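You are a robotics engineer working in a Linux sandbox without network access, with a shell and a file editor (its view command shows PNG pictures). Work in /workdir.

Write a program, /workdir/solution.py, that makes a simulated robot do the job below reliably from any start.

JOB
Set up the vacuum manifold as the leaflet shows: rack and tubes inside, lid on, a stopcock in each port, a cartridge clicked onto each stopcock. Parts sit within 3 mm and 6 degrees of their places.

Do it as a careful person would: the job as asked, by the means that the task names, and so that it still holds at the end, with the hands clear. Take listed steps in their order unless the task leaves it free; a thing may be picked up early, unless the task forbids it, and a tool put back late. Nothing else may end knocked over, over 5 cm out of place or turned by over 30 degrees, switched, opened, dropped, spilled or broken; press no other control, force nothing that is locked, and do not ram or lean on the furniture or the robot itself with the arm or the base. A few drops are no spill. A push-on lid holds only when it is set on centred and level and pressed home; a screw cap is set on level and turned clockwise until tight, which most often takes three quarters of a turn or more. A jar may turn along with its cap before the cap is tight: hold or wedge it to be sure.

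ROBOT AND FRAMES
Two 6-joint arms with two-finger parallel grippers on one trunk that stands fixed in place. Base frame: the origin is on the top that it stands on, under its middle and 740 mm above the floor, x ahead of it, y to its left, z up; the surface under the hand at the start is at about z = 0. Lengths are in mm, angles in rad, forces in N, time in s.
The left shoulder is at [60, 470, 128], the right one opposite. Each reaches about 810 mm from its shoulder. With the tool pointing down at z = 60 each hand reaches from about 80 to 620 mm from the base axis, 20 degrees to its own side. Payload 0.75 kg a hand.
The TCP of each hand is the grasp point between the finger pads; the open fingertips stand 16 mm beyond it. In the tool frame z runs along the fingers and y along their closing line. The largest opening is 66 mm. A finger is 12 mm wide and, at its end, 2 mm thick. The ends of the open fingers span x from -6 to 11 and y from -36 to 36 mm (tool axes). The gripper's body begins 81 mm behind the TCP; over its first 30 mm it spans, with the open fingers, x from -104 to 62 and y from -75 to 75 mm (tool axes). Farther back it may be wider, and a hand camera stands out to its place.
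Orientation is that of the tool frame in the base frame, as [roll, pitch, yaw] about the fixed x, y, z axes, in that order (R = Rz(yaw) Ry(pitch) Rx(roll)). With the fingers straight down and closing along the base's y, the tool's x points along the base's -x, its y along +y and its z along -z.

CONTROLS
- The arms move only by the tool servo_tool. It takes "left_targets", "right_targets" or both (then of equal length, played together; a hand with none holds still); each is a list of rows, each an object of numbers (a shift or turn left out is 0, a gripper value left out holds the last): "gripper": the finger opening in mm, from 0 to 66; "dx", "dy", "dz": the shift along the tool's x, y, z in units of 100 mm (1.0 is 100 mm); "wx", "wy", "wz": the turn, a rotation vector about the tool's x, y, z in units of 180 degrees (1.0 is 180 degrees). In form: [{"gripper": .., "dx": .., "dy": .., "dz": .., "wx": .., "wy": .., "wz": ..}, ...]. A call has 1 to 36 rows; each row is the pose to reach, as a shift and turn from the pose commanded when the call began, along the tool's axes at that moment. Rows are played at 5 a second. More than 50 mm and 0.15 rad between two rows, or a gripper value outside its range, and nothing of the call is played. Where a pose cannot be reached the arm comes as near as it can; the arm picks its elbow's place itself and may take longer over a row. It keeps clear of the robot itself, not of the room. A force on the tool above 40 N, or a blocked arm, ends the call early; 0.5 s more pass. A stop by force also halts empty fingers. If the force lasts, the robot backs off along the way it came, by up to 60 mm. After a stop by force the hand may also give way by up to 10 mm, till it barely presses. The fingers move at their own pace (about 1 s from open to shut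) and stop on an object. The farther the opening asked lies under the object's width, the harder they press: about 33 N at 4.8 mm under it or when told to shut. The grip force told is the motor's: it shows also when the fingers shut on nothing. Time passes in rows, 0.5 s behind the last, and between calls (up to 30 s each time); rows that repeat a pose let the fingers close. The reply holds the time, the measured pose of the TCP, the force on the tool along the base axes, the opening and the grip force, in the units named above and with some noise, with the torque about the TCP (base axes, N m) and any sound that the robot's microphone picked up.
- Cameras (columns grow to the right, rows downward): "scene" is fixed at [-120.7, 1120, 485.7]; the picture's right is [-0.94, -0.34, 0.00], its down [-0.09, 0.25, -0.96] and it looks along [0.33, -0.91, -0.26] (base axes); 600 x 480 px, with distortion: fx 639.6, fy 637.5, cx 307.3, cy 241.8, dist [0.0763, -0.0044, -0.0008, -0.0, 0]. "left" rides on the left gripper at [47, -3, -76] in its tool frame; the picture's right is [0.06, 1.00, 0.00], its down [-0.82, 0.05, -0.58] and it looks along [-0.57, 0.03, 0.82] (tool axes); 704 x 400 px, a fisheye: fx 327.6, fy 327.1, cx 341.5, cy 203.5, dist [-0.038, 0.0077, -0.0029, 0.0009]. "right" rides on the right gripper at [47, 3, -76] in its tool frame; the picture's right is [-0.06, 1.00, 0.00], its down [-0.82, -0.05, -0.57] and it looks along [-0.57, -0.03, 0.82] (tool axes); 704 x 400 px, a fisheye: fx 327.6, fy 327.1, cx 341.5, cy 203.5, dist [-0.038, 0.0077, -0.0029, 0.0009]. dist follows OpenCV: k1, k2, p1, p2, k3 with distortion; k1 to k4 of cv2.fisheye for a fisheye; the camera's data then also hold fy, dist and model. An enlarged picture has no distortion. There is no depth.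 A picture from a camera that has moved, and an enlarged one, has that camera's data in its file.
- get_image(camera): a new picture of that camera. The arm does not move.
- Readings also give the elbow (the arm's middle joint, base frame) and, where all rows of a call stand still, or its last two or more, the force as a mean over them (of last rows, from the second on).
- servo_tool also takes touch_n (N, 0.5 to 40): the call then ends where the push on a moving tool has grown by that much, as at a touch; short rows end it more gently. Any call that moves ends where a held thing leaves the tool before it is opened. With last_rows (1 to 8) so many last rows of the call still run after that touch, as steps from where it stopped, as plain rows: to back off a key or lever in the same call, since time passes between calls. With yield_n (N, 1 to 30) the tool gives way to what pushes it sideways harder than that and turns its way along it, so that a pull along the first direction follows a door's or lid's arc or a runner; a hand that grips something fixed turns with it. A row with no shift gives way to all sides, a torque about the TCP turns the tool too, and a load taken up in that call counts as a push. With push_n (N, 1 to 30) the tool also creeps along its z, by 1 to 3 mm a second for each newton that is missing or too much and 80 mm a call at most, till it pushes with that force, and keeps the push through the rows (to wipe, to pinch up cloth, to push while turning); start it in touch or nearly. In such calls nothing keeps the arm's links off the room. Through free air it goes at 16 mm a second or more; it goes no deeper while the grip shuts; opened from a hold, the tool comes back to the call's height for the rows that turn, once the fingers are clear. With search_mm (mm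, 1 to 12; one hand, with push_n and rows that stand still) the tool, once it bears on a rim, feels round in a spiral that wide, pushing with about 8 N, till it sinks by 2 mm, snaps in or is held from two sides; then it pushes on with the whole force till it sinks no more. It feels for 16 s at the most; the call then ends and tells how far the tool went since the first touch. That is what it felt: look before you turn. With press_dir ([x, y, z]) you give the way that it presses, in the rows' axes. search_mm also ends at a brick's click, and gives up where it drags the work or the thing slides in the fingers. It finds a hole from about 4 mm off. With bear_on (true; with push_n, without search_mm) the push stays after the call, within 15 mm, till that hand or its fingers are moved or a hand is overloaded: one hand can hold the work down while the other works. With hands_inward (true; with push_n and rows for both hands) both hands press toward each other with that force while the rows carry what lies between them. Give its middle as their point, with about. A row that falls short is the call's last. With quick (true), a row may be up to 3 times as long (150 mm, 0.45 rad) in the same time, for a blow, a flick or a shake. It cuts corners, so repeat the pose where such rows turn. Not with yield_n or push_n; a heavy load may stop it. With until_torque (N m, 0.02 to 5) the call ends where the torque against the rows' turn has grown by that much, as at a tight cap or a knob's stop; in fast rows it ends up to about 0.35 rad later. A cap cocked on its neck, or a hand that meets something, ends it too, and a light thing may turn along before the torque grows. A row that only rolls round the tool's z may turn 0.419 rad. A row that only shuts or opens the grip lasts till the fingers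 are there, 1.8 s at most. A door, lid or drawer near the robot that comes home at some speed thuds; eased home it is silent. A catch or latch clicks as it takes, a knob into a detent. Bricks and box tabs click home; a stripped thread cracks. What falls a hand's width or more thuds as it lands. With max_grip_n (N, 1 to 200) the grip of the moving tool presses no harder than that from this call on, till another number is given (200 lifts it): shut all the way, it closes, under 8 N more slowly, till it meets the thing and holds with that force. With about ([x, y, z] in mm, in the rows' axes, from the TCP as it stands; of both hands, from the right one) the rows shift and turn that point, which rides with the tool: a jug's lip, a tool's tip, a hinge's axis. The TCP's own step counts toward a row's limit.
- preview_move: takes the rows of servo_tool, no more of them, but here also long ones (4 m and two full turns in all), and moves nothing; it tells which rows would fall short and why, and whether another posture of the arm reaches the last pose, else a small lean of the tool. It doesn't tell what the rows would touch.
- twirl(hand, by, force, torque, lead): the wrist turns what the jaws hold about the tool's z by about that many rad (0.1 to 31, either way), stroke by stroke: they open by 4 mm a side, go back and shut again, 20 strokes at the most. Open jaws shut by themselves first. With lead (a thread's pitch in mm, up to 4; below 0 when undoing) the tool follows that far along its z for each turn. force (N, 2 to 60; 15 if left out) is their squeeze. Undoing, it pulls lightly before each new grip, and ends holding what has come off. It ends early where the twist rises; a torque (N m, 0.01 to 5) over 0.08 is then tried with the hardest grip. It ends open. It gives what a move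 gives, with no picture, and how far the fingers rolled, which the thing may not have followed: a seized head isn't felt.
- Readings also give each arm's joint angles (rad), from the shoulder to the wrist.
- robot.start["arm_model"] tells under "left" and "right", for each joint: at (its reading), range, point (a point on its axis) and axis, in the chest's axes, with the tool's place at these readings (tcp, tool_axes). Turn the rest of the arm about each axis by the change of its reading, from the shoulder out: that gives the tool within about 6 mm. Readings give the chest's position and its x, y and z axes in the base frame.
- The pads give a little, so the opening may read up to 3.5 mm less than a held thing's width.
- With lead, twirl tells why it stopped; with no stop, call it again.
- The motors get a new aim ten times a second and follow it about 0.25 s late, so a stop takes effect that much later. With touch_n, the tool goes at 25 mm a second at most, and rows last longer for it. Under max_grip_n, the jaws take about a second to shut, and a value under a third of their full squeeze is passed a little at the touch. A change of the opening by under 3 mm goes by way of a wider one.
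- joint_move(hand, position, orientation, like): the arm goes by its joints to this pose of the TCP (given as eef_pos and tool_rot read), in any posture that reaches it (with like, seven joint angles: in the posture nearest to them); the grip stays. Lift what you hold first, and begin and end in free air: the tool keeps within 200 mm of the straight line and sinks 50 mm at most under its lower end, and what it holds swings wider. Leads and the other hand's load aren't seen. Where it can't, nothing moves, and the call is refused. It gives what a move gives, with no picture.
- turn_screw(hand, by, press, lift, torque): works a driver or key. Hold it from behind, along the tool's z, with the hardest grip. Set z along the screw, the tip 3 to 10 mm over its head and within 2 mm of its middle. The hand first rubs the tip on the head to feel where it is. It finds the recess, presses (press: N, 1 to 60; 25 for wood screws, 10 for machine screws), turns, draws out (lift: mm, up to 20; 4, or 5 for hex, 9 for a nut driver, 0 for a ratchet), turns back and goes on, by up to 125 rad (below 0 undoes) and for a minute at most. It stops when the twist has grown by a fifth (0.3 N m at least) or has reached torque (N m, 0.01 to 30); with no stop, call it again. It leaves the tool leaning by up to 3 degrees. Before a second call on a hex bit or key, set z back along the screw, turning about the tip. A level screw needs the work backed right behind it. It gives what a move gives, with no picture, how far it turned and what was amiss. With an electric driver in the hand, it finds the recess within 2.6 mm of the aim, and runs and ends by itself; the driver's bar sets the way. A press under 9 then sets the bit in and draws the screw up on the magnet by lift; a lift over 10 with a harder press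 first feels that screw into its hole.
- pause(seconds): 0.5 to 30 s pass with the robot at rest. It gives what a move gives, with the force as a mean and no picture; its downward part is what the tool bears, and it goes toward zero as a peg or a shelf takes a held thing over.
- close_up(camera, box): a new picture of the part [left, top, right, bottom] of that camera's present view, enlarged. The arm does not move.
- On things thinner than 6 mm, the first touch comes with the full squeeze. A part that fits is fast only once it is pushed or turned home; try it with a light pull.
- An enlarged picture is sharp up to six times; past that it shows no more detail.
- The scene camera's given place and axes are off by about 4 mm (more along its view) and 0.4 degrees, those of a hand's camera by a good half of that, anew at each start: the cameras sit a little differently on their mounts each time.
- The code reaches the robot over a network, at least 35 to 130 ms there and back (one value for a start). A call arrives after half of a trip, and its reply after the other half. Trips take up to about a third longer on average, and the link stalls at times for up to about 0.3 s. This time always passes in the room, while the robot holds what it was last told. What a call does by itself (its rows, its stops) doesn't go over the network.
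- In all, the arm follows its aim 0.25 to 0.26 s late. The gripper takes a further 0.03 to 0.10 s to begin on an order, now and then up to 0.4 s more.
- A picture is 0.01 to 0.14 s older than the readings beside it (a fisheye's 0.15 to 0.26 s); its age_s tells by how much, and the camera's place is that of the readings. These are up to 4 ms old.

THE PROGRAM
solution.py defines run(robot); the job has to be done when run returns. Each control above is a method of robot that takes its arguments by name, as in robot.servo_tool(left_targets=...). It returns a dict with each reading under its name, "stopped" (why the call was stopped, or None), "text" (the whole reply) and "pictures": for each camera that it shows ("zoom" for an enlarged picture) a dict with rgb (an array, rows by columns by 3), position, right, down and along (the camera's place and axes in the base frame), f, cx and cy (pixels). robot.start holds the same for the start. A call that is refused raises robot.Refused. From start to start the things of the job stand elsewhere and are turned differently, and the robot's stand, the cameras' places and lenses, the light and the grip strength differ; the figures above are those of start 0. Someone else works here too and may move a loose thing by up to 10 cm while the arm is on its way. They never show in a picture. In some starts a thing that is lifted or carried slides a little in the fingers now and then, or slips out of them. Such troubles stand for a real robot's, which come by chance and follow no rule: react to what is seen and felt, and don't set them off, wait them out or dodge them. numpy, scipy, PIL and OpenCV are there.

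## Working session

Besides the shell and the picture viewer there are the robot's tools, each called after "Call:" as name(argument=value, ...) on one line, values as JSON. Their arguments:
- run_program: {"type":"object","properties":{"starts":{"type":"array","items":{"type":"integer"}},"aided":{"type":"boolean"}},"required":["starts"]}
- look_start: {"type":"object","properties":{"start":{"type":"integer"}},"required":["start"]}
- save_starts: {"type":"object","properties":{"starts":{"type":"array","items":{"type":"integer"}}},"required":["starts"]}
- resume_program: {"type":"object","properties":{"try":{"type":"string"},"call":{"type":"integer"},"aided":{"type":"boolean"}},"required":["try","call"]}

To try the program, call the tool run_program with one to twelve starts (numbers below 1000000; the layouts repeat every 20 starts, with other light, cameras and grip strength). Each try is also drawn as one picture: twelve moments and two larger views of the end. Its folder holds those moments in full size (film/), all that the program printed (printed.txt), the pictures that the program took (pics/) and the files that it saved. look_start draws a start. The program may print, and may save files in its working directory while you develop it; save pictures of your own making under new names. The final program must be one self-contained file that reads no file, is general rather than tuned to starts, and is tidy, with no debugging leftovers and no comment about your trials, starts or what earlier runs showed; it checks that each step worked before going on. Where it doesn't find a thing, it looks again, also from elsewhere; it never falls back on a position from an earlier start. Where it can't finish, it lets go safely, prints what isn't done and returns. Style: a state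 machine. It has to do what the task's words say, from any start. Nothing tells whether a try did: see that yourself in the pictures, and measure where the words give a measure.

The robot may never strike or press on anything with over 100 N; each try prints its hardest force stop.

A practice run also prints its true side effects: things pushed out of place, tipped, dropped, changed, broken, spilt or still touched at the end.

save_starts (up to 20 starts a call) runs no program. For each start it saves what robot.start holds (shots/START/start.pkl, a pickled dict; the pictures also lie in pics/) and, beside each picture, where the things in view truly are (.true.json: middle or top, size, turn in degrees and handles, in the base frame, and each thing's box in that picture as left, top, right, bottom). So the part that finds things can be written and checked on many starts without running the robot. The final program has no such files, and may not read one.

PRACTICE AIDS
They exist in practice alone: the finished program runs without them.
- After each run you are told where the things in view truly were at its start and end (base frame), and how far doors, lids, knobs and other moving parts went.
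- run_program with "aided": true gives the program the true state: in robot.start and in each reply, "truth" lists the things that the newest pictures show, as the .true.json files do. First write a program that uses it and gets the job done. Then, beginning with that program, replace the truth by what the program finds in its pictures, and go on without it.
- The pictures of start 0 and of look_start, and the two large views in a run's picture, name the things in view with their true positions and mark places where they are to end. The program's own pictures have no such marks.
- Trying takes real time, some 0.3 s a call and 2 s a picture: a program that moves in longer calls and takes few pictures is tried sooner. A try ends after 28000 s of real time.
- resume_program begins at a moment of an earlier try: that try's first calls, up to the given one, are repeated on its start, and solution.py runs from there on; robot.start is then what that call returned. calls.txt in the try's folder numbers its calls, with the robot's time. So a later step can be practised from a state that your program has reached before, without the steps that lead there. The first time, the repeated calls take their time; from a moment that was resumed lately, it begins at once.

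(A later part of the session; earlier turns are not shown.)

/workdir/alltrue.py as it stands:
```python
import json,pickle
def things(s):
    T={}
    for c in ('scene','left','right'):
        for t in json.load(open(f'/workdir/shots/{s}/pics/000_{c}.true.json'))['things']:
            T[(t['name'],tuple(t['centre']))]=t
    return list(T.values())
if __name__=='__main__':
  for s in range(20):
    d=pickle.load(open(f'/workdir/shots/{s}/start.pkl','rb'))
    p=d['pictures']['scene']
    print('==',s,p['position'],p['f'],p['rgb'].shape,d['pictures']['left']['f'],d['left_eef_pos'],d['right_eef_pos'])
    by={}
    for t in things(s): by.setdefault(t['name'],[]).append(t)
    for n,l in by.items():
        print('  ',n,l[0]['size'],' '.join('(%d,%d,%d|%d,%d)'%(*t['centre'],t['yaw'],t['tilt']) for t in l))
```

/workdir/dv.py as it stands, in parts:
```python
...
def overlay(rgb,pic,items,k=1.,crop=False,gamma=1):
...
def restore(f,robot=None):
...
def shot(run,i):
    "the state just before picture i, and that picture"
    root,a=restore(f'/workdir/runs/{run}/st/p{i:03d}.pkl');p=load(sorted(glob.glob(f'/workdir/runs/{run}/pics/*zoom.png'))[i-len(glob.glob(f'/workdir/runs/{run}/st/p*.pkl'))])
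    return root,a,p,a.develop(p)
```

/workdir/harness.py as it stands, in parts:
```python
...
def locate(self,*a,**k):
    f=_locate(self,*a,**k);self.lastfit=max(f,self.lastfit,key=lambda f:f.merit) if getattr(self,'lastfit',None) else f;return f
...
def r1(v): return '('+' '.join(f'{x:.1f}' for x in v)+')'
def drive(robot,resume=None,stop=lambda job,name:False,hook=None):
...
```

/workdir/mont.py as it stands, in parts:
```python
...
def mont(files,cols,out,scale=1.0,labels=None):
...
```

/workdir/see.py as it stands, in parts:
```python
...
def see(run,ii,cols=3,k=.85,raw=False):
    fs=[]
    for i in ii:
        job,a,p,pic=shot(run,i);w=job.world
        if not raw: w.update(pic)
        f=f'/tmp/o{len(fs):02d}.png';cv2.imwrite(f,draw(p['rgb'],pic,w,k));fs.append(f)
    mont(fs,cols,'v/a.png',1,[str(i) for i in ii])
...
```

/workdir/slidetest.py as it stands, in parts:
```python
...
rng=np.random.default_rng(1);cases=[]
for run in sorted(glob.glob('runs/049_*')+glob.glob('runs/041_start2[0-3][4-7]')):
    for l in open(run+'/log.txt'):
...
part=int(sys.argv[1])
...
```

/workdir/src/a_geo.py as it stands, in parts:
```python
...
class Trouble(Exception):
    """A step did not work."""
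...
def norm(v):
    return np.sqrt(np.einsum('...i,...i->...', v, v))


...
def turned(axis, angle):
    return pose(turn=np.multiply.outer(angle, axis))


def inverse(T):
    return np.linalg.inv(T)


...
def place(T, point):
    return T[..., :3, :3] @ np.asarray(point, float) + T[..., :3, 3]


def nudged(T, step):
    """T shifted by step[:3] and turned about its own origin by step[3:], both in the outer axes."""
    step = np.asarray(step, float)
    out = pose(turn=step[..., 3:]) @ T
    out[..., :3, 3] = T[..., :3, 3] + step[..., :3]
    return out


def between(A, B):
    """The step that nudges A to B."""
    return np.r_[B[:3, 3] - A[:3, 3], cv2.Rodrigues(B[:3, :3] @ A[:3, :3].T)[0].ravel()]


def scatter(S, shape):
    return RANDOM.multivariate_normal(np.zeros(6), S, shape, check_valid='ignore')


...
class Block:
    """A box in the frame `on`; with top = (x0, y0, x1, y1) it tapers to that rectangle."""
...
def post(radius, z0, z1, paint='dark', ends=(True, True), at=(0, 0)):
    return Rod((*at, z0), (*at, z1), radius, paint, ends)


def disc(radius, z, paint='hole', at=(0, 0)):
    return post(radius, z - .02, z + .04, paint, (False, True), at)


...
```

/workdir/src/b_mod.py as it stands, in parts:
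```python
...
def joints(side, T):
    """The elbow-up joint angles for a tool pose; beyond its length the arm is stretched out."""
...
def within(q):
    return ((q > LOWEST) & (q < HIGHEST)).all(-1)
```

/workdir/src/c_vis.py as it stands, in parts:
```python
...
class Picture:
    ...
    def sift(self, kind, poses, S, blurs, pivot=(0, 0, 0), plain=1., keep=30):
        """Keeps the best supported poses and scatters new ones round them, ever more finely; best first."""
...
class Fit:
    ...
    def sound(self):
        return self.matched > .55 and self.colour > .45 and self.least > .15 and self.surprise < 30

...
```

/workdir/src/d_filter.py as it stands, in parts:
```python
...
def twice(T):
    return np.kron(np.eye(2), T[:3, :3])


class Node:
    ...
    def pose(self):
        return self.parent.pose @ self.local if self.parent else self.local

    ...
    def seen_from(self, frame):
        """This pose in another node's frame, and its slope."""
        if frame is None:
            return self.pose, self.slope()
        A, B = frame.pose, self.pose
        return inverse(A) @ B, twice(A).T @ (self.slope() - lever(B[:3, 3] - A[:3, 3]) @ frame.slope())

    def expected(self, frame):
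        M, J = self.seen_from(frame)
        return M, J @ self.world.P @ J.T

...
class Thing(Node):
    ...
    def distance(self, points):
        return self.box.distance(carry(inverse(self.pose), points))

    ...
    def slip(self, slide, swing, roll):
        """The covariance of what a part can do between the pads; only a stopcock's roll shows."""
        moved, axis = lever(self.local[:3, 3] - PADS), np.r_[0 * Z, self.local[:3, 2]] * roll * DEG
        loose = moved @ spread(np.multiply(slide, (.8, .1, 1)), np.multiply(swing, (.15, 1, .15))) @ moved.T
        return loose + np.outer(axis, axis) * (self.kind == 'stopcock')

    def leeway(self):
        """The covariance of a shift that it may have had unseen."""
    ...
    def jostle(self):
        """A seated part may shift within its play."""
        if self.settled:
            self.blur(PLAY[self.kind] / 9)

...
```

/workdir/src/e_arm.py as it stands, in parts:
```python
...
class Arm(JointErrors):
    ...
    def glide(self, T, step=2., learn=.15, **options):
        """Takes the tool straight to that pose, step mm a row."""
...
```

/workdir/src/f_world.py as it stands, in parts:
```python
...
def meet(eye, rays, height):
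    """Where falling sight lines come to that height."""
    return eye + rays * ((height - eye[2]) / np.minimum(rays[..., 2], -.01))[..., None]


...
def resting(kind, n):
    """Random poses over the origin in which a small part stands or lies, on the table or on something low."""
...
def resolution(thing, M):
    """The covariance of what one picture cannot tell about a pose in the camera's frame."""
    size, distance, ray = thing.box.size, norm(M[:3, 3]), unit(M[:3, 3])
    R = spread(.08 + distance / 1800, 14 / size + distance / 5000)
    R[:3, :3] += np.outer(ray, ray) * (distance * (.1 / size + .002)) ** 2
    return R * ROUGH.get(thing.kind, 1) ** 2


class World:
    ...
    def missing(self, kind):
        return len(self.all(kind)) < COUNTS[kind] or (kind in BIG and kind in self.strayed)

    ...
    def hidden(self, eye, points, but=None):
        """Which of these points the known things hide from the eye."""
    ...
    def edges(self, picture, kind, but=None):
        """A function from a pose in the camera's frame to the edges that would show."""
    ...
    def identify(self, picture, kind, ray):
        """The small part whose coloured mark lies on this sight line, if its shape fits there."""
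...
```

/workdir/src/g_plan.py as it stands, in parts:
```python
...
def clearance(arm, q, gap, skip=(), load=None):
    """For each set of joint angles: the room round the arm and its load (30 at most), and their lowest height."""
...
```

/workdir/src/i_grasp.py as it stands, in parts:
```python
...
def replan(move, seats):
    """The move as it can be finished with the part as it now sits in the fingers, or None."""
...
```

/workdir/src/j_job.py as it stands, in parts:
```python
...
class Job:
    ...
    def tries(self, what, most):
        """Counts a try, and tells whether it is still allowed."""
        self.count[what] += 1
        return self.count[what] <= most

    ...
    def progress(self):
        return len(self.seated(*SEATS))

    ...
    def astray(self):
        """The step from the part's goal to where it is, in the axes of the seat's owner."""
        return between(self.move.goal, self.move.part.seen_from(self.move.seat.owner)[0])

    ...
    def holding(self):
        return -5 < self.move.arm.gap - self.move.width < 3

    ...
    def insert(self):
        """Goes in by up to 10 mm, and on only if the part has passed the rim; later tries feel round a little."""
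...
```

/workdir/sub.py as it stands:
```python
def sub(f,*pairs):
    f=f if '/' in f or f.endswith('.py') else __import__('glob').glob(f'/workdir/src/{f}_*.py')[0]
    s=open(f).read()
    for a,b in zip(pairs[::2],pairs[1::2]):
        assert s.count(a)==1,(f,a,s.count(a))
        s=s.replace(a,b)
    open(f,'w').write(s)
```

View /workdir/v/a.png

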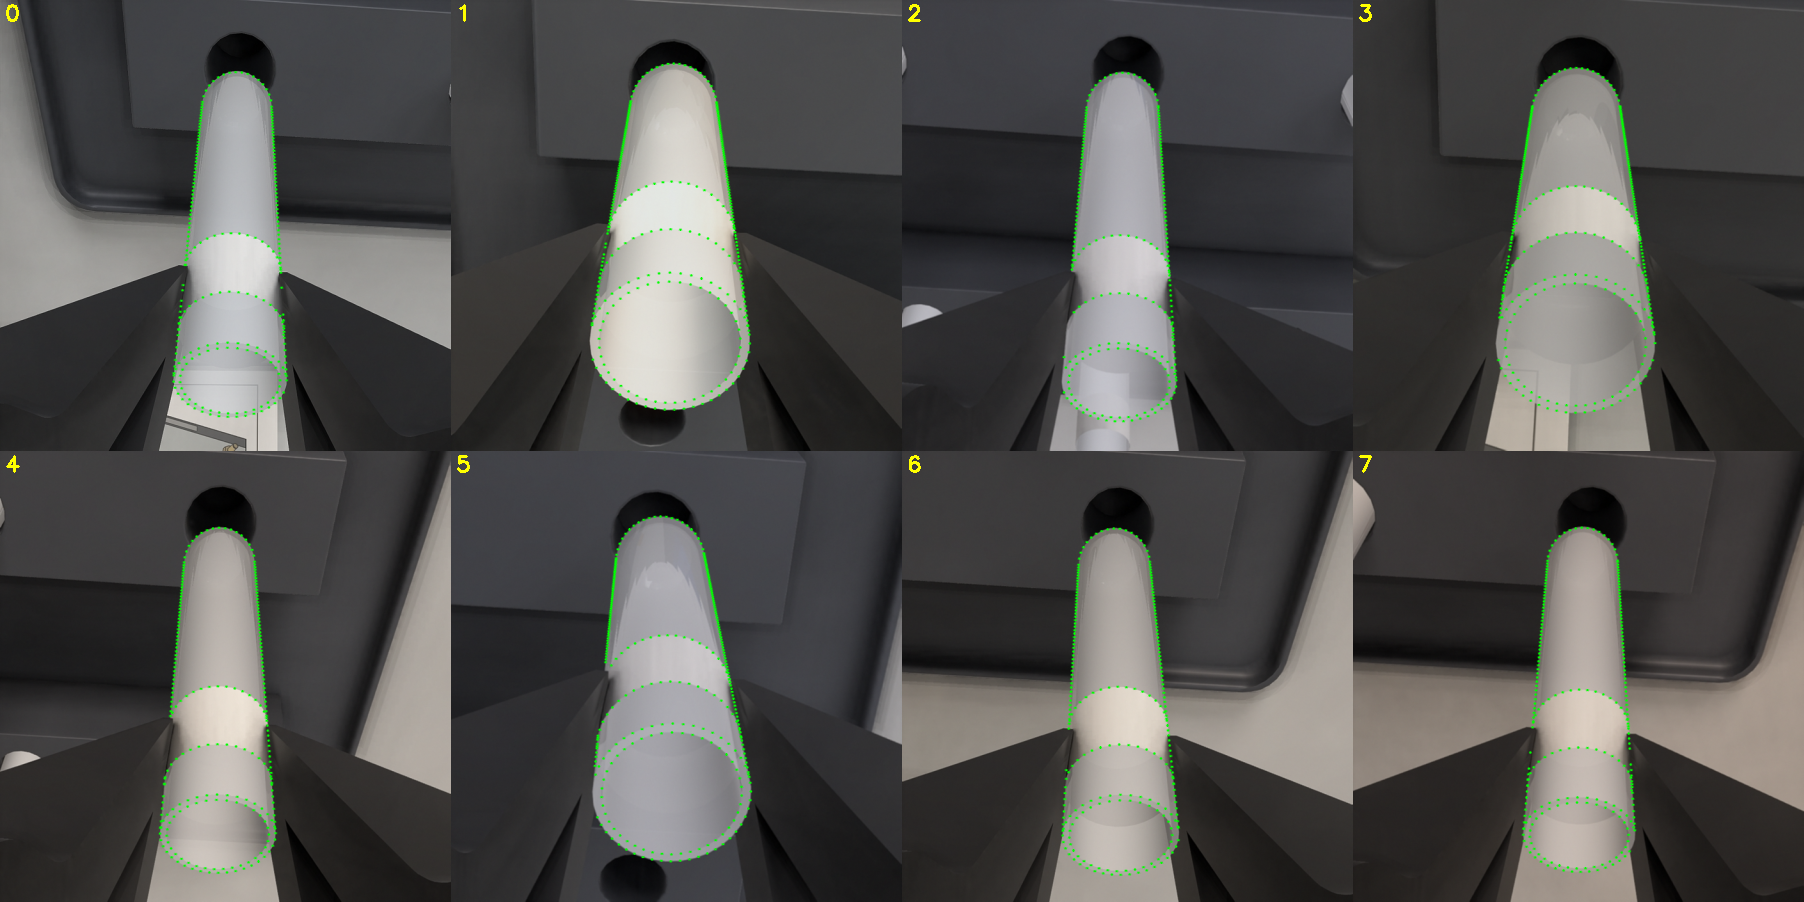

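```bash
cd /workdir; cat > /tmp/e.py <<'E'
from sub import sub
sub('b',"""    'tube': [post(8, 0, 90, 'white'), disc(7, 90, 'white')],
""","""    'tube': [post(8, 6.4, 66, 'white', (True, False)), post(8.02, 66, 80, 'white'),
             post(8, 80, 90, 'white', (False, True)), disc(7.1, 90, 'white'), post(3.5, 0, 6.4, 'white', (True, False))],
""")
sub('f','''            start = picture.sift(thing.kind, nudged(M0, scatter(S, 400)), S / 4, blurs)[0]
            fits = [fit, Fit(picture, edges, start, M0, S, (7, 4, 3))]
            for around, share, count in ((M0, .8, 8), (None, .2, 4)) * thing.held:
                around = max(fits, key=lambda fit: fit.merit).M if around is None else around
                fits += [Fit(picture, edges, M, M0, S, (12, 6, 3)) for M in nudged(around, scatter(S * share, count))]
            fit = max(fits, key=lambda fit: fit.merit)
''','''            start = picture.sift(thing.kind, nudged(M0, scatter(S, 400)), S / 4, blurs)[0]
            fit = best_of(fit, Fit(picture, edges, start, M0, S, (7, 4, 3)))
            if thing.held:  # the fingers hide too much for the sifting alone
                fit = best_of(fit, *tried(M0, .8, 8))
                fit = best_of(fit, *tried(fit.M, .2, 4))
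''','''        M0, S = thing.expected(picture.arm.lens)
        S, edges''','''        def tried(M, share, n):
            return [Fit(picture, edges, start, M0, S, (12, 6, 3)) for start in nudged(M, scatter(S * share, n))]

        M0, S = thing.expected(picture.arm.lens)
        S, edges''','''        fits = [Fit(picture, self.edges(picture, kind, self.the(kind) if kind in BIG else None), M, M, S, (8, 5, 3))
                for M in best @ np.array([np.eye(4), *ALIKE[kind]])]
        return max(fits, key=lambda fit: fit.merit)
''','''        edges = self.edges(picture, kind, self.the(kind) if kind in BIG else None)
        return best_of(*(Fit(picture, edges, M, M, S, (8, 5, 3)) for M in best @ np.array([np.eye(4), *ALIKE[kind]])))
''','''class World:''','''def best_of(*fits):
    return max(fits, key=lambda fit: fit.merit)


class World:''',
# parts lying on the lid
'''                at = meet(eye, ray, np.array([15, 45]))
                at = at[int(self.hidden(eye, at[:1])[0])]
''','''                at, floor = self.landing(eye, ray, kind)
''','part = self.identify(picture, kind, ray) if','part = self.identify(picture, kind, ray, floor) if',
'''    def spot(self, picture):''','''    def landing(self, eye, ray, kind):
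        """About where a mark on this sight line is, and the height of the table or the lid under its part."""
        for lid in self.all('lid') * (kind in self.strayed and self.missing(kind)):
            top = place(lid.pose, 16 * Z)[2]
            if lid.distance(meet(eye, ray[None], top + 8)) < 2:
                return meet(eye, ray, top + 8), top
        at = meet(eye, ray, np.array([15, 45]))
        return at[int(self.hidden(eye, at[:1])[0])], 0

    def spot(self, picture):''','def identify(self, picture, kind, ray):','def identify(self, picture, kind, ray, floor):',
'poses = resting(kind, 4000)\n','poses = pose(floor * Z) @ resting(kind, 4000)\n',
'ON_TABLE = Block((-60, -680, -10), (800, 590, 100))','ON_TABLE = Block((-60, -680, -10), (800, 590, 160))')
sub('g','''def viewpoints(''','''def way_out(arm):
    """The least shift, just off the table, that takes the load clear of what it would catch on as it rises."""
    shifts = np.r_[[0 * Z], RANDOM.normal(0, 30, (200, 3))] * (1, 1, 0) + 9 * Z
    q = joints(arm.side, pose(shifts) @ arm.pose)
    room = np.minimum(clearance(arm, q, arm.gap, load=arm.held)[:, 0], 2)
    return shifts[np.where(within(q), room - norm(shifts) / 10, -np.inf).argmax()]


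def viewpoints(''')
sub('j','''        arm.glide(pose(max(self.free_height - part.pose[2, 3], 0) * Z) @ arm.pose, 3)
        if part.seat:
            part.seat.owner.jostle()
        part.seat = None
        if not self.holding():
            raise Trouble(f'the {part.kind} slipped out')
''','''        if part.kind in BIG and part.pose[2, 3] < 9 and norm(shift := way_out(arm)) > 12:
            arm.glide(pose(shift[2] * Z) @ arm.pose)
            arm.glide(pose(shift * (1, 1, 0)) @ arm.pose)
        clear = pose(max(self.free_height - part.pose[2, 3], 0) * Z) @ arm.pose
        with suppress(Trouble):
            arm.glide(clear, 3)
        if part.seat:
            part.seat.owner.jostle()
        part.seat = None
        if not self.holding():
            raise Trouble(f'the {part.kind} slipped out')
        if arm.pose[2, 3] < clear[2, 3] - 11:
            print(f'the {part.kind} is caught')
            return self.set_down
''','''            if seat.owner in seen or not seat.depth:
                break
        return self.align if seat.depth else self.lay
''','''            if seat.owner in seen or not seat.depth:
                break
        if not replan(self.move, [seat]) and self.tries(('replan', self.progress()), 6):
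            return self.carry
        return self.align if seat.depth else self.lay
''','''        arm = self.move.arm
        for _ in range(30):
            before = arm.pose[2, 3]
            arm.glide(pose(-15 * Z) @ arm.pose, 2, 0)
            if arm.pose[2, 3] > before - 6:
                break
''','''        arm, before = self.move.arm, np.inf
        with suppress(Trouble):
            while arm.pose[2, 3] < before - 6:
                before = arm.pose[2, 3]
                arm.glide(pose(-12 * Z) @ arm.pose, 2, 0)
''')
E
python /tmp/e.py; export OMP_NUM_THREADS=1; (python slidetest.py 0 30 > /tmp/s0 2>&1 &) ; python slidetest.py 1 30 > /tmp/s1 2>&1; sleep 12; cat /tmp/s0 /tmp/s1; for k in stopcock cartridge tube; do :; done; cat runs/03[67]*/log.txt runs/041*/log.txt runs/049*/log.txt | grep -E "s press " | grep -E "(stopc|cartr)\*" | sed -E 's/.*press \(([-0-9.]+) ([-0-9.]+) ([-0-9.]+).*(stopc|cartr)\*(.).*/\1 \2 \3 \4 \5/' | awk '{r=sqrt($1*$1+$2*$2); if(r>2.3) print r,$0}' | sort -n
```

```text
rack 30 seen&right 27 seen&wrong 2 (>4mm 0 ) unseen 1 cpu/each 0.58
tube 30 seen&right 28 seen&wrong 2 (>4mm 1 ) unseen 0 cpu/each 0.41
lid 30 seen&right 30 seen&wrong 0 (>4mm 0 ) unseen 0 cpu/each 0.70
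stopc 30 seen&right 25 seen&wrong 3 (>4mm 0 ) unseen 2 cpu/each 0.72
cartr 30 seen&right 29 seen&wrong 0 (>4mm 0 ) unseen 1 cpu/each 0.35
rack 30 seen&right 27 seen&wrong 2 (>4mm 0 ) unseen 1 cpu/each 0.62
tube 30 seen&right 27 seen&wrong 3 (>4mm 1 ) unseen 0 cpu/each 0.36
lid 30 seen&right 30 seen&wrong 0 (>4mm 0 ) unseen 0 cpu/each 0.37
stopc 30 seen&right 26 seen&wrong 3 (>4mm 0 ) unseen 1 cpu/each 0.95
cartr 30 seen&right 29 seen&wrong 0 (>4mm 0 ) unseen 1 cpu/each 0.39
2.70185 1.7 -2.1 0.9 cartr +
3.94588 0.6 -3.9 -0.1 stopc -
9.37763 8.7 -3.5 0.6 cartr +
```

```bash
cd /workdir; cat > q3.py <<'E'
from harness import *
import re
for run in sorted(glob.glob('runs/03[67]_*')+glob.glob('runs/041_*')+glob.glob('runs/049_*')):
    for l in open(run+'/log.txt'):
        m=re.match(r'c(\d+) p\d+ \d+s (align|lay) ',l)
        if not m: continue
        try: j=restore(f'{run}/st/c{int(m[1]):04d}.pkl')[0]
        except Exception: continue
        a=j.move.arm;q=joints(a.side,np.array([j.aim(0),j.aim(j.move.seat.depth+9)]))
        over=np.maximum(LOWEST-q,q-HIGHEST).max(0);rp=replan(j.move,[j.move.seat]) is None
        if over.max()>0 or rp: print(run[5:],m[1],m[2],j.move.part.kind,over.argmax(),round(over.max(),3),'no replan'*rp)
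E
OMP_NUM_THREADS=1 timeout 550 python q3.py; python --version
```

```text
049_start208 298 align stopcock 2 0.223 no replan
049_start212 294 align stopcock 2 -0.214 no replan
049_start218 281 lay lid 2 -0.455 no replan
049_start218 337 align lid 2 0.223 no replan
049_start218 346 align lid 2 0.223 no replan
049_start218 355 align lid 2 0.223 no replan
Python 3.13.15
```

```bash
cd /workdir; cat > /tmp/e.py <<'E'
from sub import sub
sub('b','''def within(q):
    return ((q > LOWEST) & (q < HIGHEST)).all(-1)''','''def within(q, slack=0.):
    return ((q > LOWEST - slack) & (q < HIGHEST + slack)).all(-1)''')
sub('j','''        if not replan(self.move, [seat]) and self.tries(('replan', self.progress()), 6):
            return self.carry
''','''        if not within(joints(arm.side, self.aim(0)), .04) and self.tries(('replan', self.progress()), 6):
            return self.carry
''','''        if part.kind in BIG and part.pose[2, 3] < 9 and norm(shift := way_out(arm)) > 12:
            arm.glide(pose(shift[2] * Z) @ arm.pose)
            arm.glide(pose(shift * (1, 1, 0)) @ arm.pose)
''','''        shift = way_out(arm) if part.kind in BIG and part.pose[2, 3] < 9 else 0 * Z
        if norm(shift[:2]) > 8:
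            arm.glide(pose(shift * Z) @ arm.pose)
            arm.glide(pose(shift * (X + Y)) @ arm.pose)
''','''        if not part.clicked and (self.astray()[2] < -7 or norm(self.astray()[:2]) > 9):
''','''        play = 3.4 if seat.final and part.kind in MARKS else 9
        if not part.clicked and (self.astray()[2] < -7 or norm(self.astray()[:2]) > play):
''')
E
python /tmp/e.py; cat mk.sh snap.sh ll.sh; ./snap.sh 051; cat > solution.py <<'E'
import sys,os; sys.path.insert(0,'/workdir'); os.environ['SRC']='/workdir/snap/051'
from harness import *
def run(robot):
    drive(robot,'/workdir/runs/049_start218/st/c0277.pkl',lambda job,name:job.progress()>=9 and name=='choose')
E
```

```text
#!/bin/bash
# mk.sh SNAP RUN CALL DX DY DYAW MORE KIND : resume with a belief shifted; stops after MORE further parts
cat > /workdir/solution.py <<EOT
import sys,os; sys.path.insert(0,'/workdir'); os.environ['SRC']='/workdir/snap/$1'
from harness import *
def run(robot):
    S={}
    def hook(job,spy,log):
        t=job.world.the('${8:-tank}');old=t.pose;on=[o for o in job.world.things if o is not t and not o.parent and t.kind=='parts tray' and t.distance(o.middle[None]*(1,1,0)+Z)[0]<0]
        t.local=nudged(t.local,($4,$5,0,0,0,$6*DEG));S['p']=job.progress()
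        for o in on: o.local=t.pose@inverse(old)@o.local
    drive(robot,'/workdir/runs/$2/st/c%04d.pkl'%$3,lambda job,name: name=='choose' and job.progress()>=S['p']+$7,hook)
EOT
#!/bin/bash
# snap.sh NNN : freeze the sources and make the dev solution use them
rm -rf /workdir/snap/$1; mkdir -p /workdir/snap; cp -r /workdir/src /workdir/snap/$1
cat > /workdir/solution.py <<EOT
import sys,os; sys.path.insert(0,'/workdir'); os.environ['SRC']='/workdir/snap/$1'
from harness import *
def run(robot):
    drive(robot)
EOT
grep -v "TEXT.*head pan" $(ls -d /workdir/runs/* | tail -1)/log.txt | cut -c1-${1:-200}
```

Call:
resume_program(try="049_start218", call=277, aided=true)

```text
start 218: the program ran to its end; ended at 662 s after 42 calls; force stops 0; side effects: none; picture: runs/051_start218/film.png
truly, at the start (base frame, mm): vacuum tank middle [182.0, 7.0, 61.0], turned -109.0 degrees; collection rack middle [178.0, 280.0, 52.0], turned -78.0 degrees; collection tube middle [265.0, 332.0, 49.0], turned -90.0 degrees; collection tube middle [265.0, 270.0, 49.0], turned -90.0 degrees; collection tube middle [265.0, 208.0, 49.0], turned -90.0 degrees; collection tube middle [350.0, 332.0, 49.0], turned -90.0 degrees; collection tube middle [350.0, 270.0, 49.0], turned -90.0 degrees; collection tube middle [350.0, 208.0, 49.0], turned -90.0 degrees; manifold lid middle [145.0, -280.0, 24.0], turned -90.0 degrees; stopcock middle [556.0, -276.0, 19.0], turned 0.0 degrees; stopcock middle [327.0, -25.0, 19.0], turned 117.0 degrees; stopcock middle [324.0, 61.0, 19.0], turned -133.0 degrees; stopcock middle [347.0, -523.0, 19.0], turned 67.0 degrees; stopcock middle [395.0, -249.0, 23.0], turned 76.0 degrees; stopcock middle [7.0, -294.0, 19.0], turned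 -145.0 degrees; extraction cartridge middle [290.0, -358.0, 12.0], turned 177.0 degrees
truly, at the end (base frame, mm): vacuum tank middle [182.0, 7.0, 61.0], turned -109.0 degrees; collection rack middle [191.0, 3.0, 63.0], turned -109.0 degrees; collection tube middle [199.0, 23.0, 64.0], turned 160.0 degrees; collection tube middle [185.0, -18.0, 64.0], turned 160.0 degrees; collection tube middle [209.0, 53.0, 64.0], turned 160.0 degrees; collection tube middle [164.0, -75.0, 64.0], turned 150.0 degrees; collection tube middle [219.0, 80.0, 64.0], turned 145.0 degrees; collection tube middle [175.0, -47.0, 64.0], turned 160.0 degrees; manifold lid middle [191.0, 3.0, 134.0], turned -110.0 degrees; stopcock middle [327.0, -25.0, 19.0], turned 117.0 degrees; stopcock middle [324.0, 61.0, 19.0], turned -133.0 degrees; stopcock middle [347.0, -523.0, 19.0], turned 67.0 degrees; stopcock middle [395.0, -249.0, 23.0], turned 76.0 degrees; stopcock middle [215.0, 82.0, 151.0], turned -110.0 degrees; extraction cartridge middle [290.0, -358.0, 12.0], turned 177.0 degrees; extraction cartridge middle [272.0, -485.0, 9.0], turned 40.0 degrees
cpu 7 [1, 6, 1, 1, 0] troubles 0
```

```bash
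cd /workdir; ./ll.sh 200
```

```text
c277 p0 590s lift (-0.0 -0.2 0.8)(0.0 0.0 0.1) gap 31.6 lid*+8 rack+7 tank+7 cartr+10 tube+9
c281 p1 599s carry (2.7 0.1 24.5)(0.1 -0.3 -0.1) lid*+7 tank+6 rack+8 lid*+8 tank+7 rack+10 lid*+8
c287 p4 602s align (2.0 -0.1 14.2)(0.0 -0.5 -0.1) lid*+8
c289 p5 608s insert (0.1 -0.2 -0.4)(-0.0 0.0 -0.1) 
c291 p5 612s press (0.8 -0.6 -0.4)(-0.1 0.1 -0.1) lid*+8 stopc+6
c294 p6 617s release (-0.1 -0.2 -0.4)(-0.0 0.2 -0.1) 
c296 p6 617s check (0.7 -0.5 -0.5)(-0.0 0.2 -0.1) lid+9
c297 p7 617s choose == stopcock at (7.5 -294.6 17.8) right cost 3.0 tilt 45 seat (-82.0 0.0 18.8) 
c297 p7 626s approach (0.4 1.1 70.3)(0.1 0.3 0.1) gap 22.7 stopc+9
c301 p8 629s close_in (0.9 -1.1 24.3)(0.0 0.1 0.0) gap 22.7 stopc+8
c303 p9 634s grasp (-0.2 0.0 0.5)(-0.1 -0.0 -0.0) gap 10.7 
c305 p9 638s lift (-1.0 -0.5 0.4)(0.5 -1.9 1.0) gap 10.7 stopc*+8
c307 p10 644s carry (0.7 -2.8 30.6)(0.0 0.3 0.8) stopc*+7 lid+9
c309 p11 647s align (1.1 -1.0 21.4)(-0.1 0.2 0.2) stopc*+7 lid+7
c311 p12 654s insert (0.2 -0.3 1.0)(-0.1 -0.1 -0.1) 
c313 p12 657s press (1.5 -0.3 -0.5)(-0.3 -0.1 0.2) stopc*+8
c316 p13 662s release (0.5 -0.3 -0.4)(-0.2 -0.3 0.2) 
c318 p13 662s check (1.0 -0.3 0.1)(-0.4 0.0 0.5) stopc+8 lid+9
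```

```bash
cd /workdir; ./mk.sh 051 049_start208 296 0 0 0 1
```

```text
(no output)
```

Call:
resume_program(try="049_start208", call=296, aided=true)

```text
start 208: the program ran to its end; ended at 746 s after 46 calls; force stops 0; side effects: none; picture: runs/052_start208/film.png
truly, at the start (base frame, mm): vacuum tank middle [417.0, -35.0, 61.0], turned -18.0 degrees; collection rack middle [277.0, 233.0, 52.0], turned -96.0 degrees; collection tube middle [398.0, 284.0, 49.0], turned -96.0 degrees; collection tube middle [392.0, 222.0, 49.0], turned -96.0 degrees; collection tube middle [386.0, 160.0, 49.0], turned -96.0 degrees; collection tube middle [482.0, 276.0, 49.0], turned -96.0 degrees; collection tube middle [476.0, 214.0, 49.0], turned -96.0 degrees; collection tube middle [470.0, 152.0, 49.0], turned -96.0 degrees; manifold lid middle [295.0, -330.0, 24.0], turned -90.0 degrees; stopcock middle [456.0, -411.0, 9.0], turned 107.0 degrees; stopcock middle [166.0, -278.0, 19.0], turned -64.0 degrees; stopcock middle [315.0, -181.0, 19.0], turned 62.0 degrees; stopcock middle [247.0, 52.0, 19.0], turned 129.0 degrees; stopcock middle [376.0, -199.0, 19.0], turned 40.0 degrees; stopcock middle [474.0, -317.0, 23.0], turned -100.0 degrees; extraction cartridge middle [540.0, -323.0, 12.0], turned 180.0 degrees
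truly, at the end (base frame, mm): vacuum tank middle [417.0, -35.0, 61.0], turned -18.0 degrees; collection rack middle [420.0, -25.0, 63.0], turned -18.0 degrees; collection tube middle [399.0, -19.0, 64.0], turned -118.0 degrees; collection tube middle [371.0, -9.0, 64.0], turned -107.0 degrees; collection tube middle [342.0, -1.0, 64.0], turned -107.0 degrees; manifold lid middle [420.0, -26.0, 134.0], turned -18.0 degrees; stopcock middle [456.0, -411.0, 9.0], turned 107.0 degrees; stopcock middle [497.0, -54.0, 151.0], turned -16.0 degrees; stopcock middle [315.0, -181.0, 19.0], turned 62.0 degrees; stopcock middle [247.0, 52.0, 19.0], turned 129.0 degrees; stopcock middle [376.0, -199.0, 19.0], turned 40.0 degrees; stopcock middle [474.0, -317.0, 23.0], turned -100.0 degrees; extraction cartridge middle [540.0, -323.0, 12.0], turned 180.0 degrees; extraction cartridge middle [545.0, -384.0, 17.0], turned -114.0 degrees; extraction cartridge middle [441.0, -204.0, 18.0], turned -3.0 degrees; extraction cartridge middle [585.0, -545.0, 9.0], turned -167.0 degrees
cpu 14 [1, 6, 1, 1, 0] troubles 1
```

```bash
cd /workdir; ./ll.sh 200; ./mk.sh 051 049_start208 495 0 0 0 1
```

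```text
c296 p0 644s carry (-2.4 -0.8 29.0)(0.3 0.3 0.1) stopc*-6(c0.0l0.0s1) lid+7
c298 p1 648s align (-1.8 -1.6 20.0)(0.1 0.1 0.1) stopc*-5(c0.0l0.1s1)
c300 p2 660s insert (2.6 2.2 10.2)(1.1 -0.8 0.4) 
!! the stopcock did not go in
c304 p2 660s jammed 
c304 p2 662s align (-1.3 -0.7 17.6)(0.3 0.3 0.0) stopc*-5(c0.0l0.0s2)
c306 p3 683s insert (1.7 -1.4 8.0)(0.2 -0.5 -0.4) 
!! press: the stopcock has missed its seat
c314 p3 686s press (-1.2 -3.4 -0.2)(-0.3 0.4 -0.4) stopc*-6(c0.2l0.1s2)
c317 p4 689s recover 
c318 p4 692s lift (1.3 0.1 1.5)(6.2 -3.6 -5.0) gap 11.0 stopc*+7 lid+7
c320 p5 696s carry (-92.5 46.4 76.9)(15.1 10.7 3.5) lid-4(c0.4l0.1s1)
c323 p6 710s find_owner lid+7 pT+8 tT+6 NEW:tank76
c327 p7 726s carry (-2.7 -0.5 27.9)(0.3 -0.2 0.1) lid+8 stopc*+7 lid+9
c332 p9 730s align (-1.7 -0.7 19.1)(0.0 -0.1 0.0) stopc*+7 lid+9
c334 p10 737s insert (1.9 0.4 1.2)(-0.3 -0.4 0.2) 
c336 p10 741s press (-0.5 0.4 0.4)(0.5 0.2 0.1) stopc*+6 lid+8
c339 p11 746s release (2.0 0.4 1.5)(0.3 -0.0 0.1) 
c341 p11 746s check (0.2 0.3 -0.0)(0.3 -0.6 0.6) stopc+8 lid+9
```

Call:
resume_program(try="049_start208", call=495, aided=true)

```text
start 208: the program ran to its end; ended at 1237 s after 80 calls; force stops 0; side effects: none; picture: runs/053_start208/film.png
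truly, at the start (base frame, mm): vacuum tank middle [417.0, -35.0, 61.0], turned -18.0 degrees; collection rack middle [277.0, 233.0, 52.0], turned -96.0 degrees; collection tube middle [398.0, 284.0, 49.0], turned -96.0 degrees; collection tube middle [392.0, 222.0, 49.0], turned -96.0 degrees; collection tube middle [386.0, 160.0, 49.0], turned -96.0 degrees; collection tube middle [482.0, 276.0, 49.0], turned -96.0 degrees; collection tube middle [476.0, 214.0, 49.0], turned -96.0 degrees; collection tube middle [470.0, 152.0, 49.0], turned -96.0 degrees; manifold lid middle [295.0, -330.0, 24.0], turned -90.0 degrees; stopcock middle [456.0, -411.0, 9.0], turned 107.0 degrees; stopcock middle [166.0, -278.0, 19.0], turned -64.0 degrees; stopcock middle [315.0, -181.0, 19.0], turned 62.0 degrees; stopcock middle [247.0, 52.0, 19.0], turned 129.0 degrees; stopcock middle [376.0, -199.0, 19.0], turned 40.0 degrees; stopcock middle [474.0, -317.0, 23.0], turned -100.0 degrees; extraction cartridge middle [540.0, -323.0, 12.0], turned 180.0 degrees
truly, at the end (base frame, mm): vacuum tank middle [417.0, -35.0, 61.0], turned -18.0 degrees; collection rack middle [420.0, -25.0, 63.0], turned -18.0 degrees; collection tube middle [399.0, -19.0, 64.0], turned -118.0 degrees; collection tube middle [371.0, -9.0, 64.0], turned -107.0 degrees; collection tube middle [342.0, -1.0, 64.0], turned -107.0 degrees; collection tube middle [470.0, -41.0, 64.0], turned -127.0 degrees; collection tube middle [442.0, -33.0, 64.0], turned 21.0 degrees; manifold lid middle [420.0, -25.0, 134.0], turned -18.0 degrees; stopcock middle [496.0, -54.0, 151.0], turned -18.0 degrees; stopcock middle [440.0, -35.0, 151.0], turned -16.0 degrees; stopcock middle [397.0, -22.0, 151.0], turned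 -17.0 degrees; stopcock middle [340.0, -4.0, 151.0], turned -23.0 degrees; stopcock middle [369.0, -13.0, 151.0], turned -18.0 degrees; stopcock middle [468.0, -44.0, 151.0], turned -17.0 degrees; extraction cartridge middle [539.0, -324.0, 13.0], turned 180.0 degrees; extraction cartridge middle [545.0, -384.0, 17.0], turned -114.0 degrees
cpu 20 [1, 6, 1, 6, 0] troubles 3
```

```bash
cd /workdir; ./ll.sh 200 | head -70
```

```text
c495 p0 1058s survey lid+7 pT+8 tank+8 tT+9 leafl+7
c498 p1 1058s search 
c498 p1 1058s choose 
c498 p1 1065s survey pT+8 tank+8 lid+8 leafl+7
c500 p2 1068s search lid+6 tank+7 stopc+8 stopc+8
c502 p3 1068s search 
c502 p3 1068s choose == stopcock at (503.5 -80.5 133.7) right cost 10.4 tilt 105 seat (182.0 2.1 9.5) RELAY 
c502 p3 1079s approach (-1.1 0.9 69.5)(0.8 -1.3 0.2) gap 13.5 stopc+9 stopc+9 lid+9
c506 p4 1082s close_in (0.0 1.0 21.7)(-0.7 0.5 0.4) gap 13.5 stopc+9
c508 p5 1087s grasp (-1.5 0.0 -1.1)(-0.2 -0.3 -0.2) gap 5.0 
c510 p5 1092s lift (-1.5 0.0 -1.1)(-0.2 -0.3 -0.2) gap 5.0 lid+8
c513 p7 1097s carry (0.2 0.8 18.6)(-0.1 0.1 0.1) 
c515 p8 1100s lay (-0.1 0.9 -0.4)(0.0 0.1 0.3) 
c516 p8 1104s release (0.7 0.7 -0.3)(0.0 -0.1 0.2) 
c518 p8 1104s check (-0.8 -0.5 -3.0)(0.3 1.5 -0.4) stopc+9
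c519 p9 1104s choose == stopcock at (199.8 -0.2 5.0) left cost 14.3 tilt 75 seat (147.9 17.6 9.5) RELAY 
c519 p9 1121s approach (-4.3 -5.1 73.3)(0.2 1.3 0.4) gap 23.0 stopc+8
c524 p10 1124s close_in (-1.1 0.4 24.7)(-0.4 0.1 0.1) gap 23.0 stopc+8
c526 p11 1128s grasp (-0.8 -0.0 -0.2)(-0.0 -0.3 0.0) gap 10.9 
c528 p11 1133s lift (-1.2 0.6 0.3)(-2.8 -1.8 -0.3) gap 10.9 stopc*+8
c530 p12 1135s carry (0.5 -0.1 20.1)(-0.2 0.0 -0.1) stopc*+7
c532 p13 1139s lay (-0.8 0.7 -0.8)(0.1 -0.0 -0.1) 
c533 p13 1144s release (-0.7 -0.3 -0.9)(-0.2 -0.0 -0.1) 
c535 p13 1144s check (-0.5 1.8 -4.3)(-15.0 5.3 -1.8) stopc+8
c536 p14 1144s choose == stopcock at (163.3 9.5 4.6) right cost 8.2 tilt 75 seat (92.0 -116.4 9.5) RELAY 
c536 p14 1161s approach (4.4 -0.7 71.4)(-0.4 0.3 0.3) gap 21.9 stopc+8
c541 p15 1164s close_in (2.7 -0.0 25.5)(-0.3 0.2 0.2) gap 21.9 stopc+8
c543 p16 1169s grasp (0.8 0.2 1.2)(-0.5 -0.0 -0.2) gap 11.3 
c545 p16 1174s lift (1.3 -0.3 0.3)(-0.2 0.5 0.7) gap 11.3 stopc*+8
c547 p17 1178s carry (-3.6 1.1 19.9)(0.3 -0.1 0.1) stopc*-8(c0.4l0.4s0)
c549 p18 1181s lay (-1.8 -0.1 0.1)(0.1 0.1 0.2) 
c550 p18 1186s release (-1.7 -0.7 0.3)(-0.2 0.0 0.3) 
c552 p18 1186s check (-1.6 0.1 -4.2)(6.7 2.3 -0.7) stopc+7
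c553 p19 1186s choose == stopcock at (107.4 -108.4 5.0) left cost 8.5 tilt 45 seat (22.0 0.0 18.8) 
c553 p19 1201s approach (3.2 1.4 67.3)(-0.0 0.1 0.0) gap 23.0 stopc+8
c557 p20 1204s close_in (-1.2 -1.1 24.6)(-1.4 1.4 -1.4) gap 23.0 stopc+8
c559 p21 1208s grasp (-0.3 0.1 1.3)(-0.1 -0.2 0.1) gap 10.8 
c561 p21 1213s lift (0.7 -0.3 0.1)(-1.1 2.9 -1.7) gap 10.8 stopc*+9
c563 p22 1218s carry (0.3 1.0 29.3)(0.3 0.3 0.2) stopc*+8 lid+9 stopc+7
c565 p23 1221s align (0.5 1.0 20.7)(0.4 0.0 -0.0) stopc*+8 lid+8 stopc+6 stopc-4(c0.4l0.3s1)
c567 p24 1228s insert (0.5 -0.3 1.9)(-0.0 -0.1 -0.2) 
c569 p24 1232s press (-0.4 1.2 -0.2)(0.1 0.1 0.1) stopc*+7 lid+6 stopc+8
c572 p25 1237s release (-1.0 0.5 -0.7)(-0.2 0.3 0.2) 
c574 p25 1237s check (-1.2 1.9 -1.8)(-0.3 -0.0 -0.2) stopc-4(c0.3l0.2s2) stopc+8 stopc-1(c0.0l0.1s0)
```

```bash
cd /workdir; cat > q2.py <<'E'
from harness import *
fs=[];labs=[]
for run,i in (('049_start208',97),('049_start208',99),('052_start208',0),('052_start208',1)):
    job,a,p,pic=shot(run,i);w=job.world;t=a.held
    M0,S0=t.expected(a.lens)
    extra=t.slip(4,6,30);axes=twice(t.seen_from(a.lens)[0]@inverse(t.local));E=axes@extra@axes.T
    S=S0+E+resolution(t,M0);edges=w.edges(pic,t.kind,t)
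    ms=sorted([Fit(pic,edges,nudged(M0,st),M0,S,(12,6,3)) for st in scatter(E*.8,300)],key=lambda f:-f.merit)
    ms+=[Fit(pic,edges,ms[0].M@turned(Z,r*DEG),M0,S,(12,6,3)) for r in range(-60,61,6)];ms.sort(key=lambda f:-f.merit)
    for f in ms[:1]+[next(f for f in ms if f.sound())]+[w.locate(pic,t,axes@t.leeway()@axes.T,4)]:
        d=between(t.local,a.lens.local@f.M)
        print(i,'  ',r1(d[:3]),r1(d[3:]/DEG),'roll',round(d[3:]@t.local[:3,2]/DEG),f'm{f.matched:.2f} c{f.colour:.2f} l{f.least:.2f} s{f.surprise:.1f} n{f.count} merit{f.merit:.2f}')
        fn=f'/tmp/o{len(fs):02d}.png';im=overlay(p['rgb'],pic,[(t.solids,f.M)],1,True);cv2.imwrite(fn,cv2.resize(im,(420,520)));fs.append(fn)
mont(fs,6,'v/a.png',.75)
E
OMP_NUM_THREADS=1 python q2.py
```

```text
97    (0.4 0.6 3.4) (6.7 -2.2 -7.5) roll 10 m0.71 c0.71 l0.40 s1.6 n208 merit0.69
97    (0.4 0.6 3.4) (6.7 -2.2 -7.5) roll 10 m0.71 c0.71 l0.40 s1.6 n208 merit0.69
97    (0.4 0.6 3.4) (6.5 -2.2 -7.3) roll 10 m0.70 c0.83 l0.40 s1.9 n211 merit0.68
99    (1.8 0.7 1.1) (6.1 -1.7 -6.8) roll 9 m0.68 c0.68 l0.37 s0.6 n174 merit0.72
99    (1.8 0.7 1.1) (6.1 -1.7 -6.8) roll 9 m0.68 c0.68 l0.37 s0.6 n174 merit0.72
99    (2.0 0.6 0.8) (6.3 -1.5 -6.7) roll 9 m0.71 c0.71 l0.47 s0.8 n175 merit0.75
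0    (0.4 0.6 3.4) (6.6 -2.1 -7.4) roll 10 m0.72 c0.72 l0.42 s0.9 n172 merit0.76
0    (0.4 0.6 3.4) (6.6 -2.1 -7.4) roll 10 m0.72 c0.72 l0.42 s0.9 n172 merit0.76
0    (4.7 -0.4 1.9) (4.1 22.9 -3.1) roll 5 m0.58 c0.58 l0.23 s4.0 n212 merit0.52
1    (1.8 0.7 1.3) (6.1 -1.9 -6.7) roll 9 m0.69 c1.00 l0.38 s0.6 n191 merit0.72
1    (1.8 0.7 1.3) (6.1 -1.9 -6.7) roll 9 m0.69 c1.00 l0.38 s0.6 n191 merit0.72
1    (-2.8 -0.0 0.5) (13.3 16.5 -8.7) roll 16 m0.67 c0.00 l0.02 s6.3 n240 merit0.53
```

View /workdir/v/a.png

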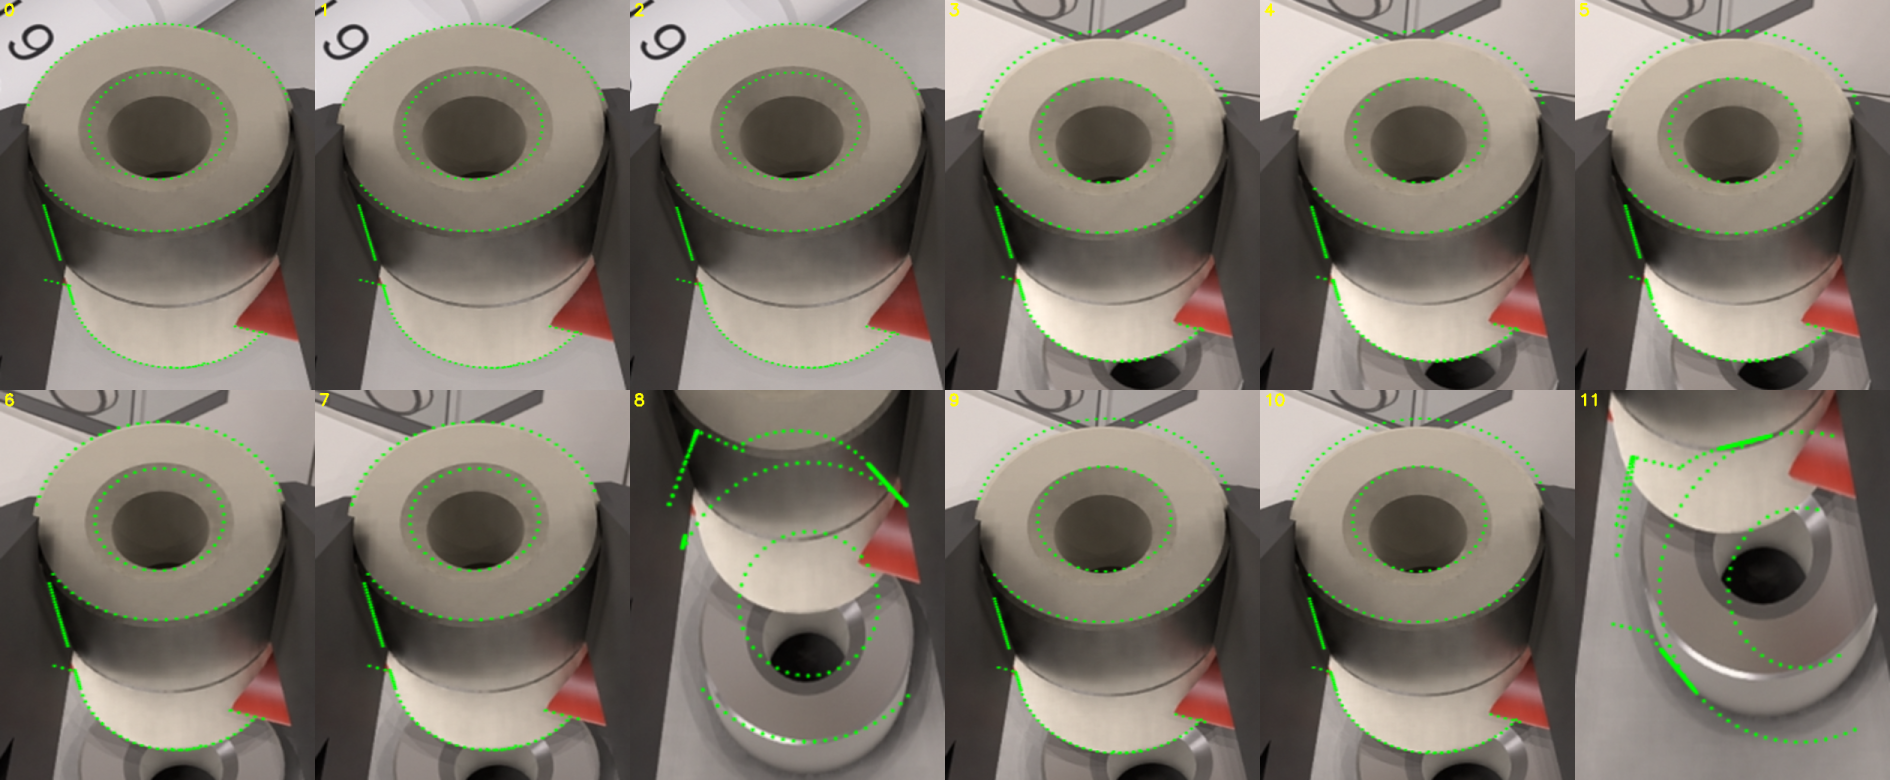

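```bash
cd /workdir; OMP_NUM_THREADS=1 timeout 300 python dry.py v 0 2>&1 | tail -4; awk 'length>120{print FILENAME": "FNR}' src/*.py; ./snap.sh 054
```

```text
0 OK 18 Rl2 Tl3 Tl3 Tl2 Tl2 Tl2 Tl2 Lr3 sr8 Sr3 Sr3 Sl3 Sr3 Sl3 cr19 cr11 cr9 cr9 cr8 cr7
src/b_mod.py: 36
```

```bash
cd /workdir; cat > /tmp/e.py <<'E'
from sub import sub
sub('b',"""    'tube': [post(8, 6.4, 66, 'white', (True, False)), post(8.02, 66, 80, 'white'),
             post(8, 80, 90, 'white', (False, True)), disc(7.1, 90, 'white'), post(3.5, 0, 6.4, 'white', (True, False))],
""","""    'tube': [post(8, 6.4, 66, 'white', (True, False)), post(8.02, 66, 80, 'white'),
             post(8, 80, 90, 'white', (False, True)), disc(7.1, 90, 'white'),
             post(3.5, 0, 6.4, 'white', (True, False))],
""")
E
python /tmp/e.py; ./snap.sh 054; cat summ.sh
```

```text
#!/bin/bash
for d in runs/$1_start*; do echo "== $d jm $(grep -c joint_move $d/calls.txt)"; grep -n '!!\|Traceback' $d/log.txt | cut -c1-130; done
```

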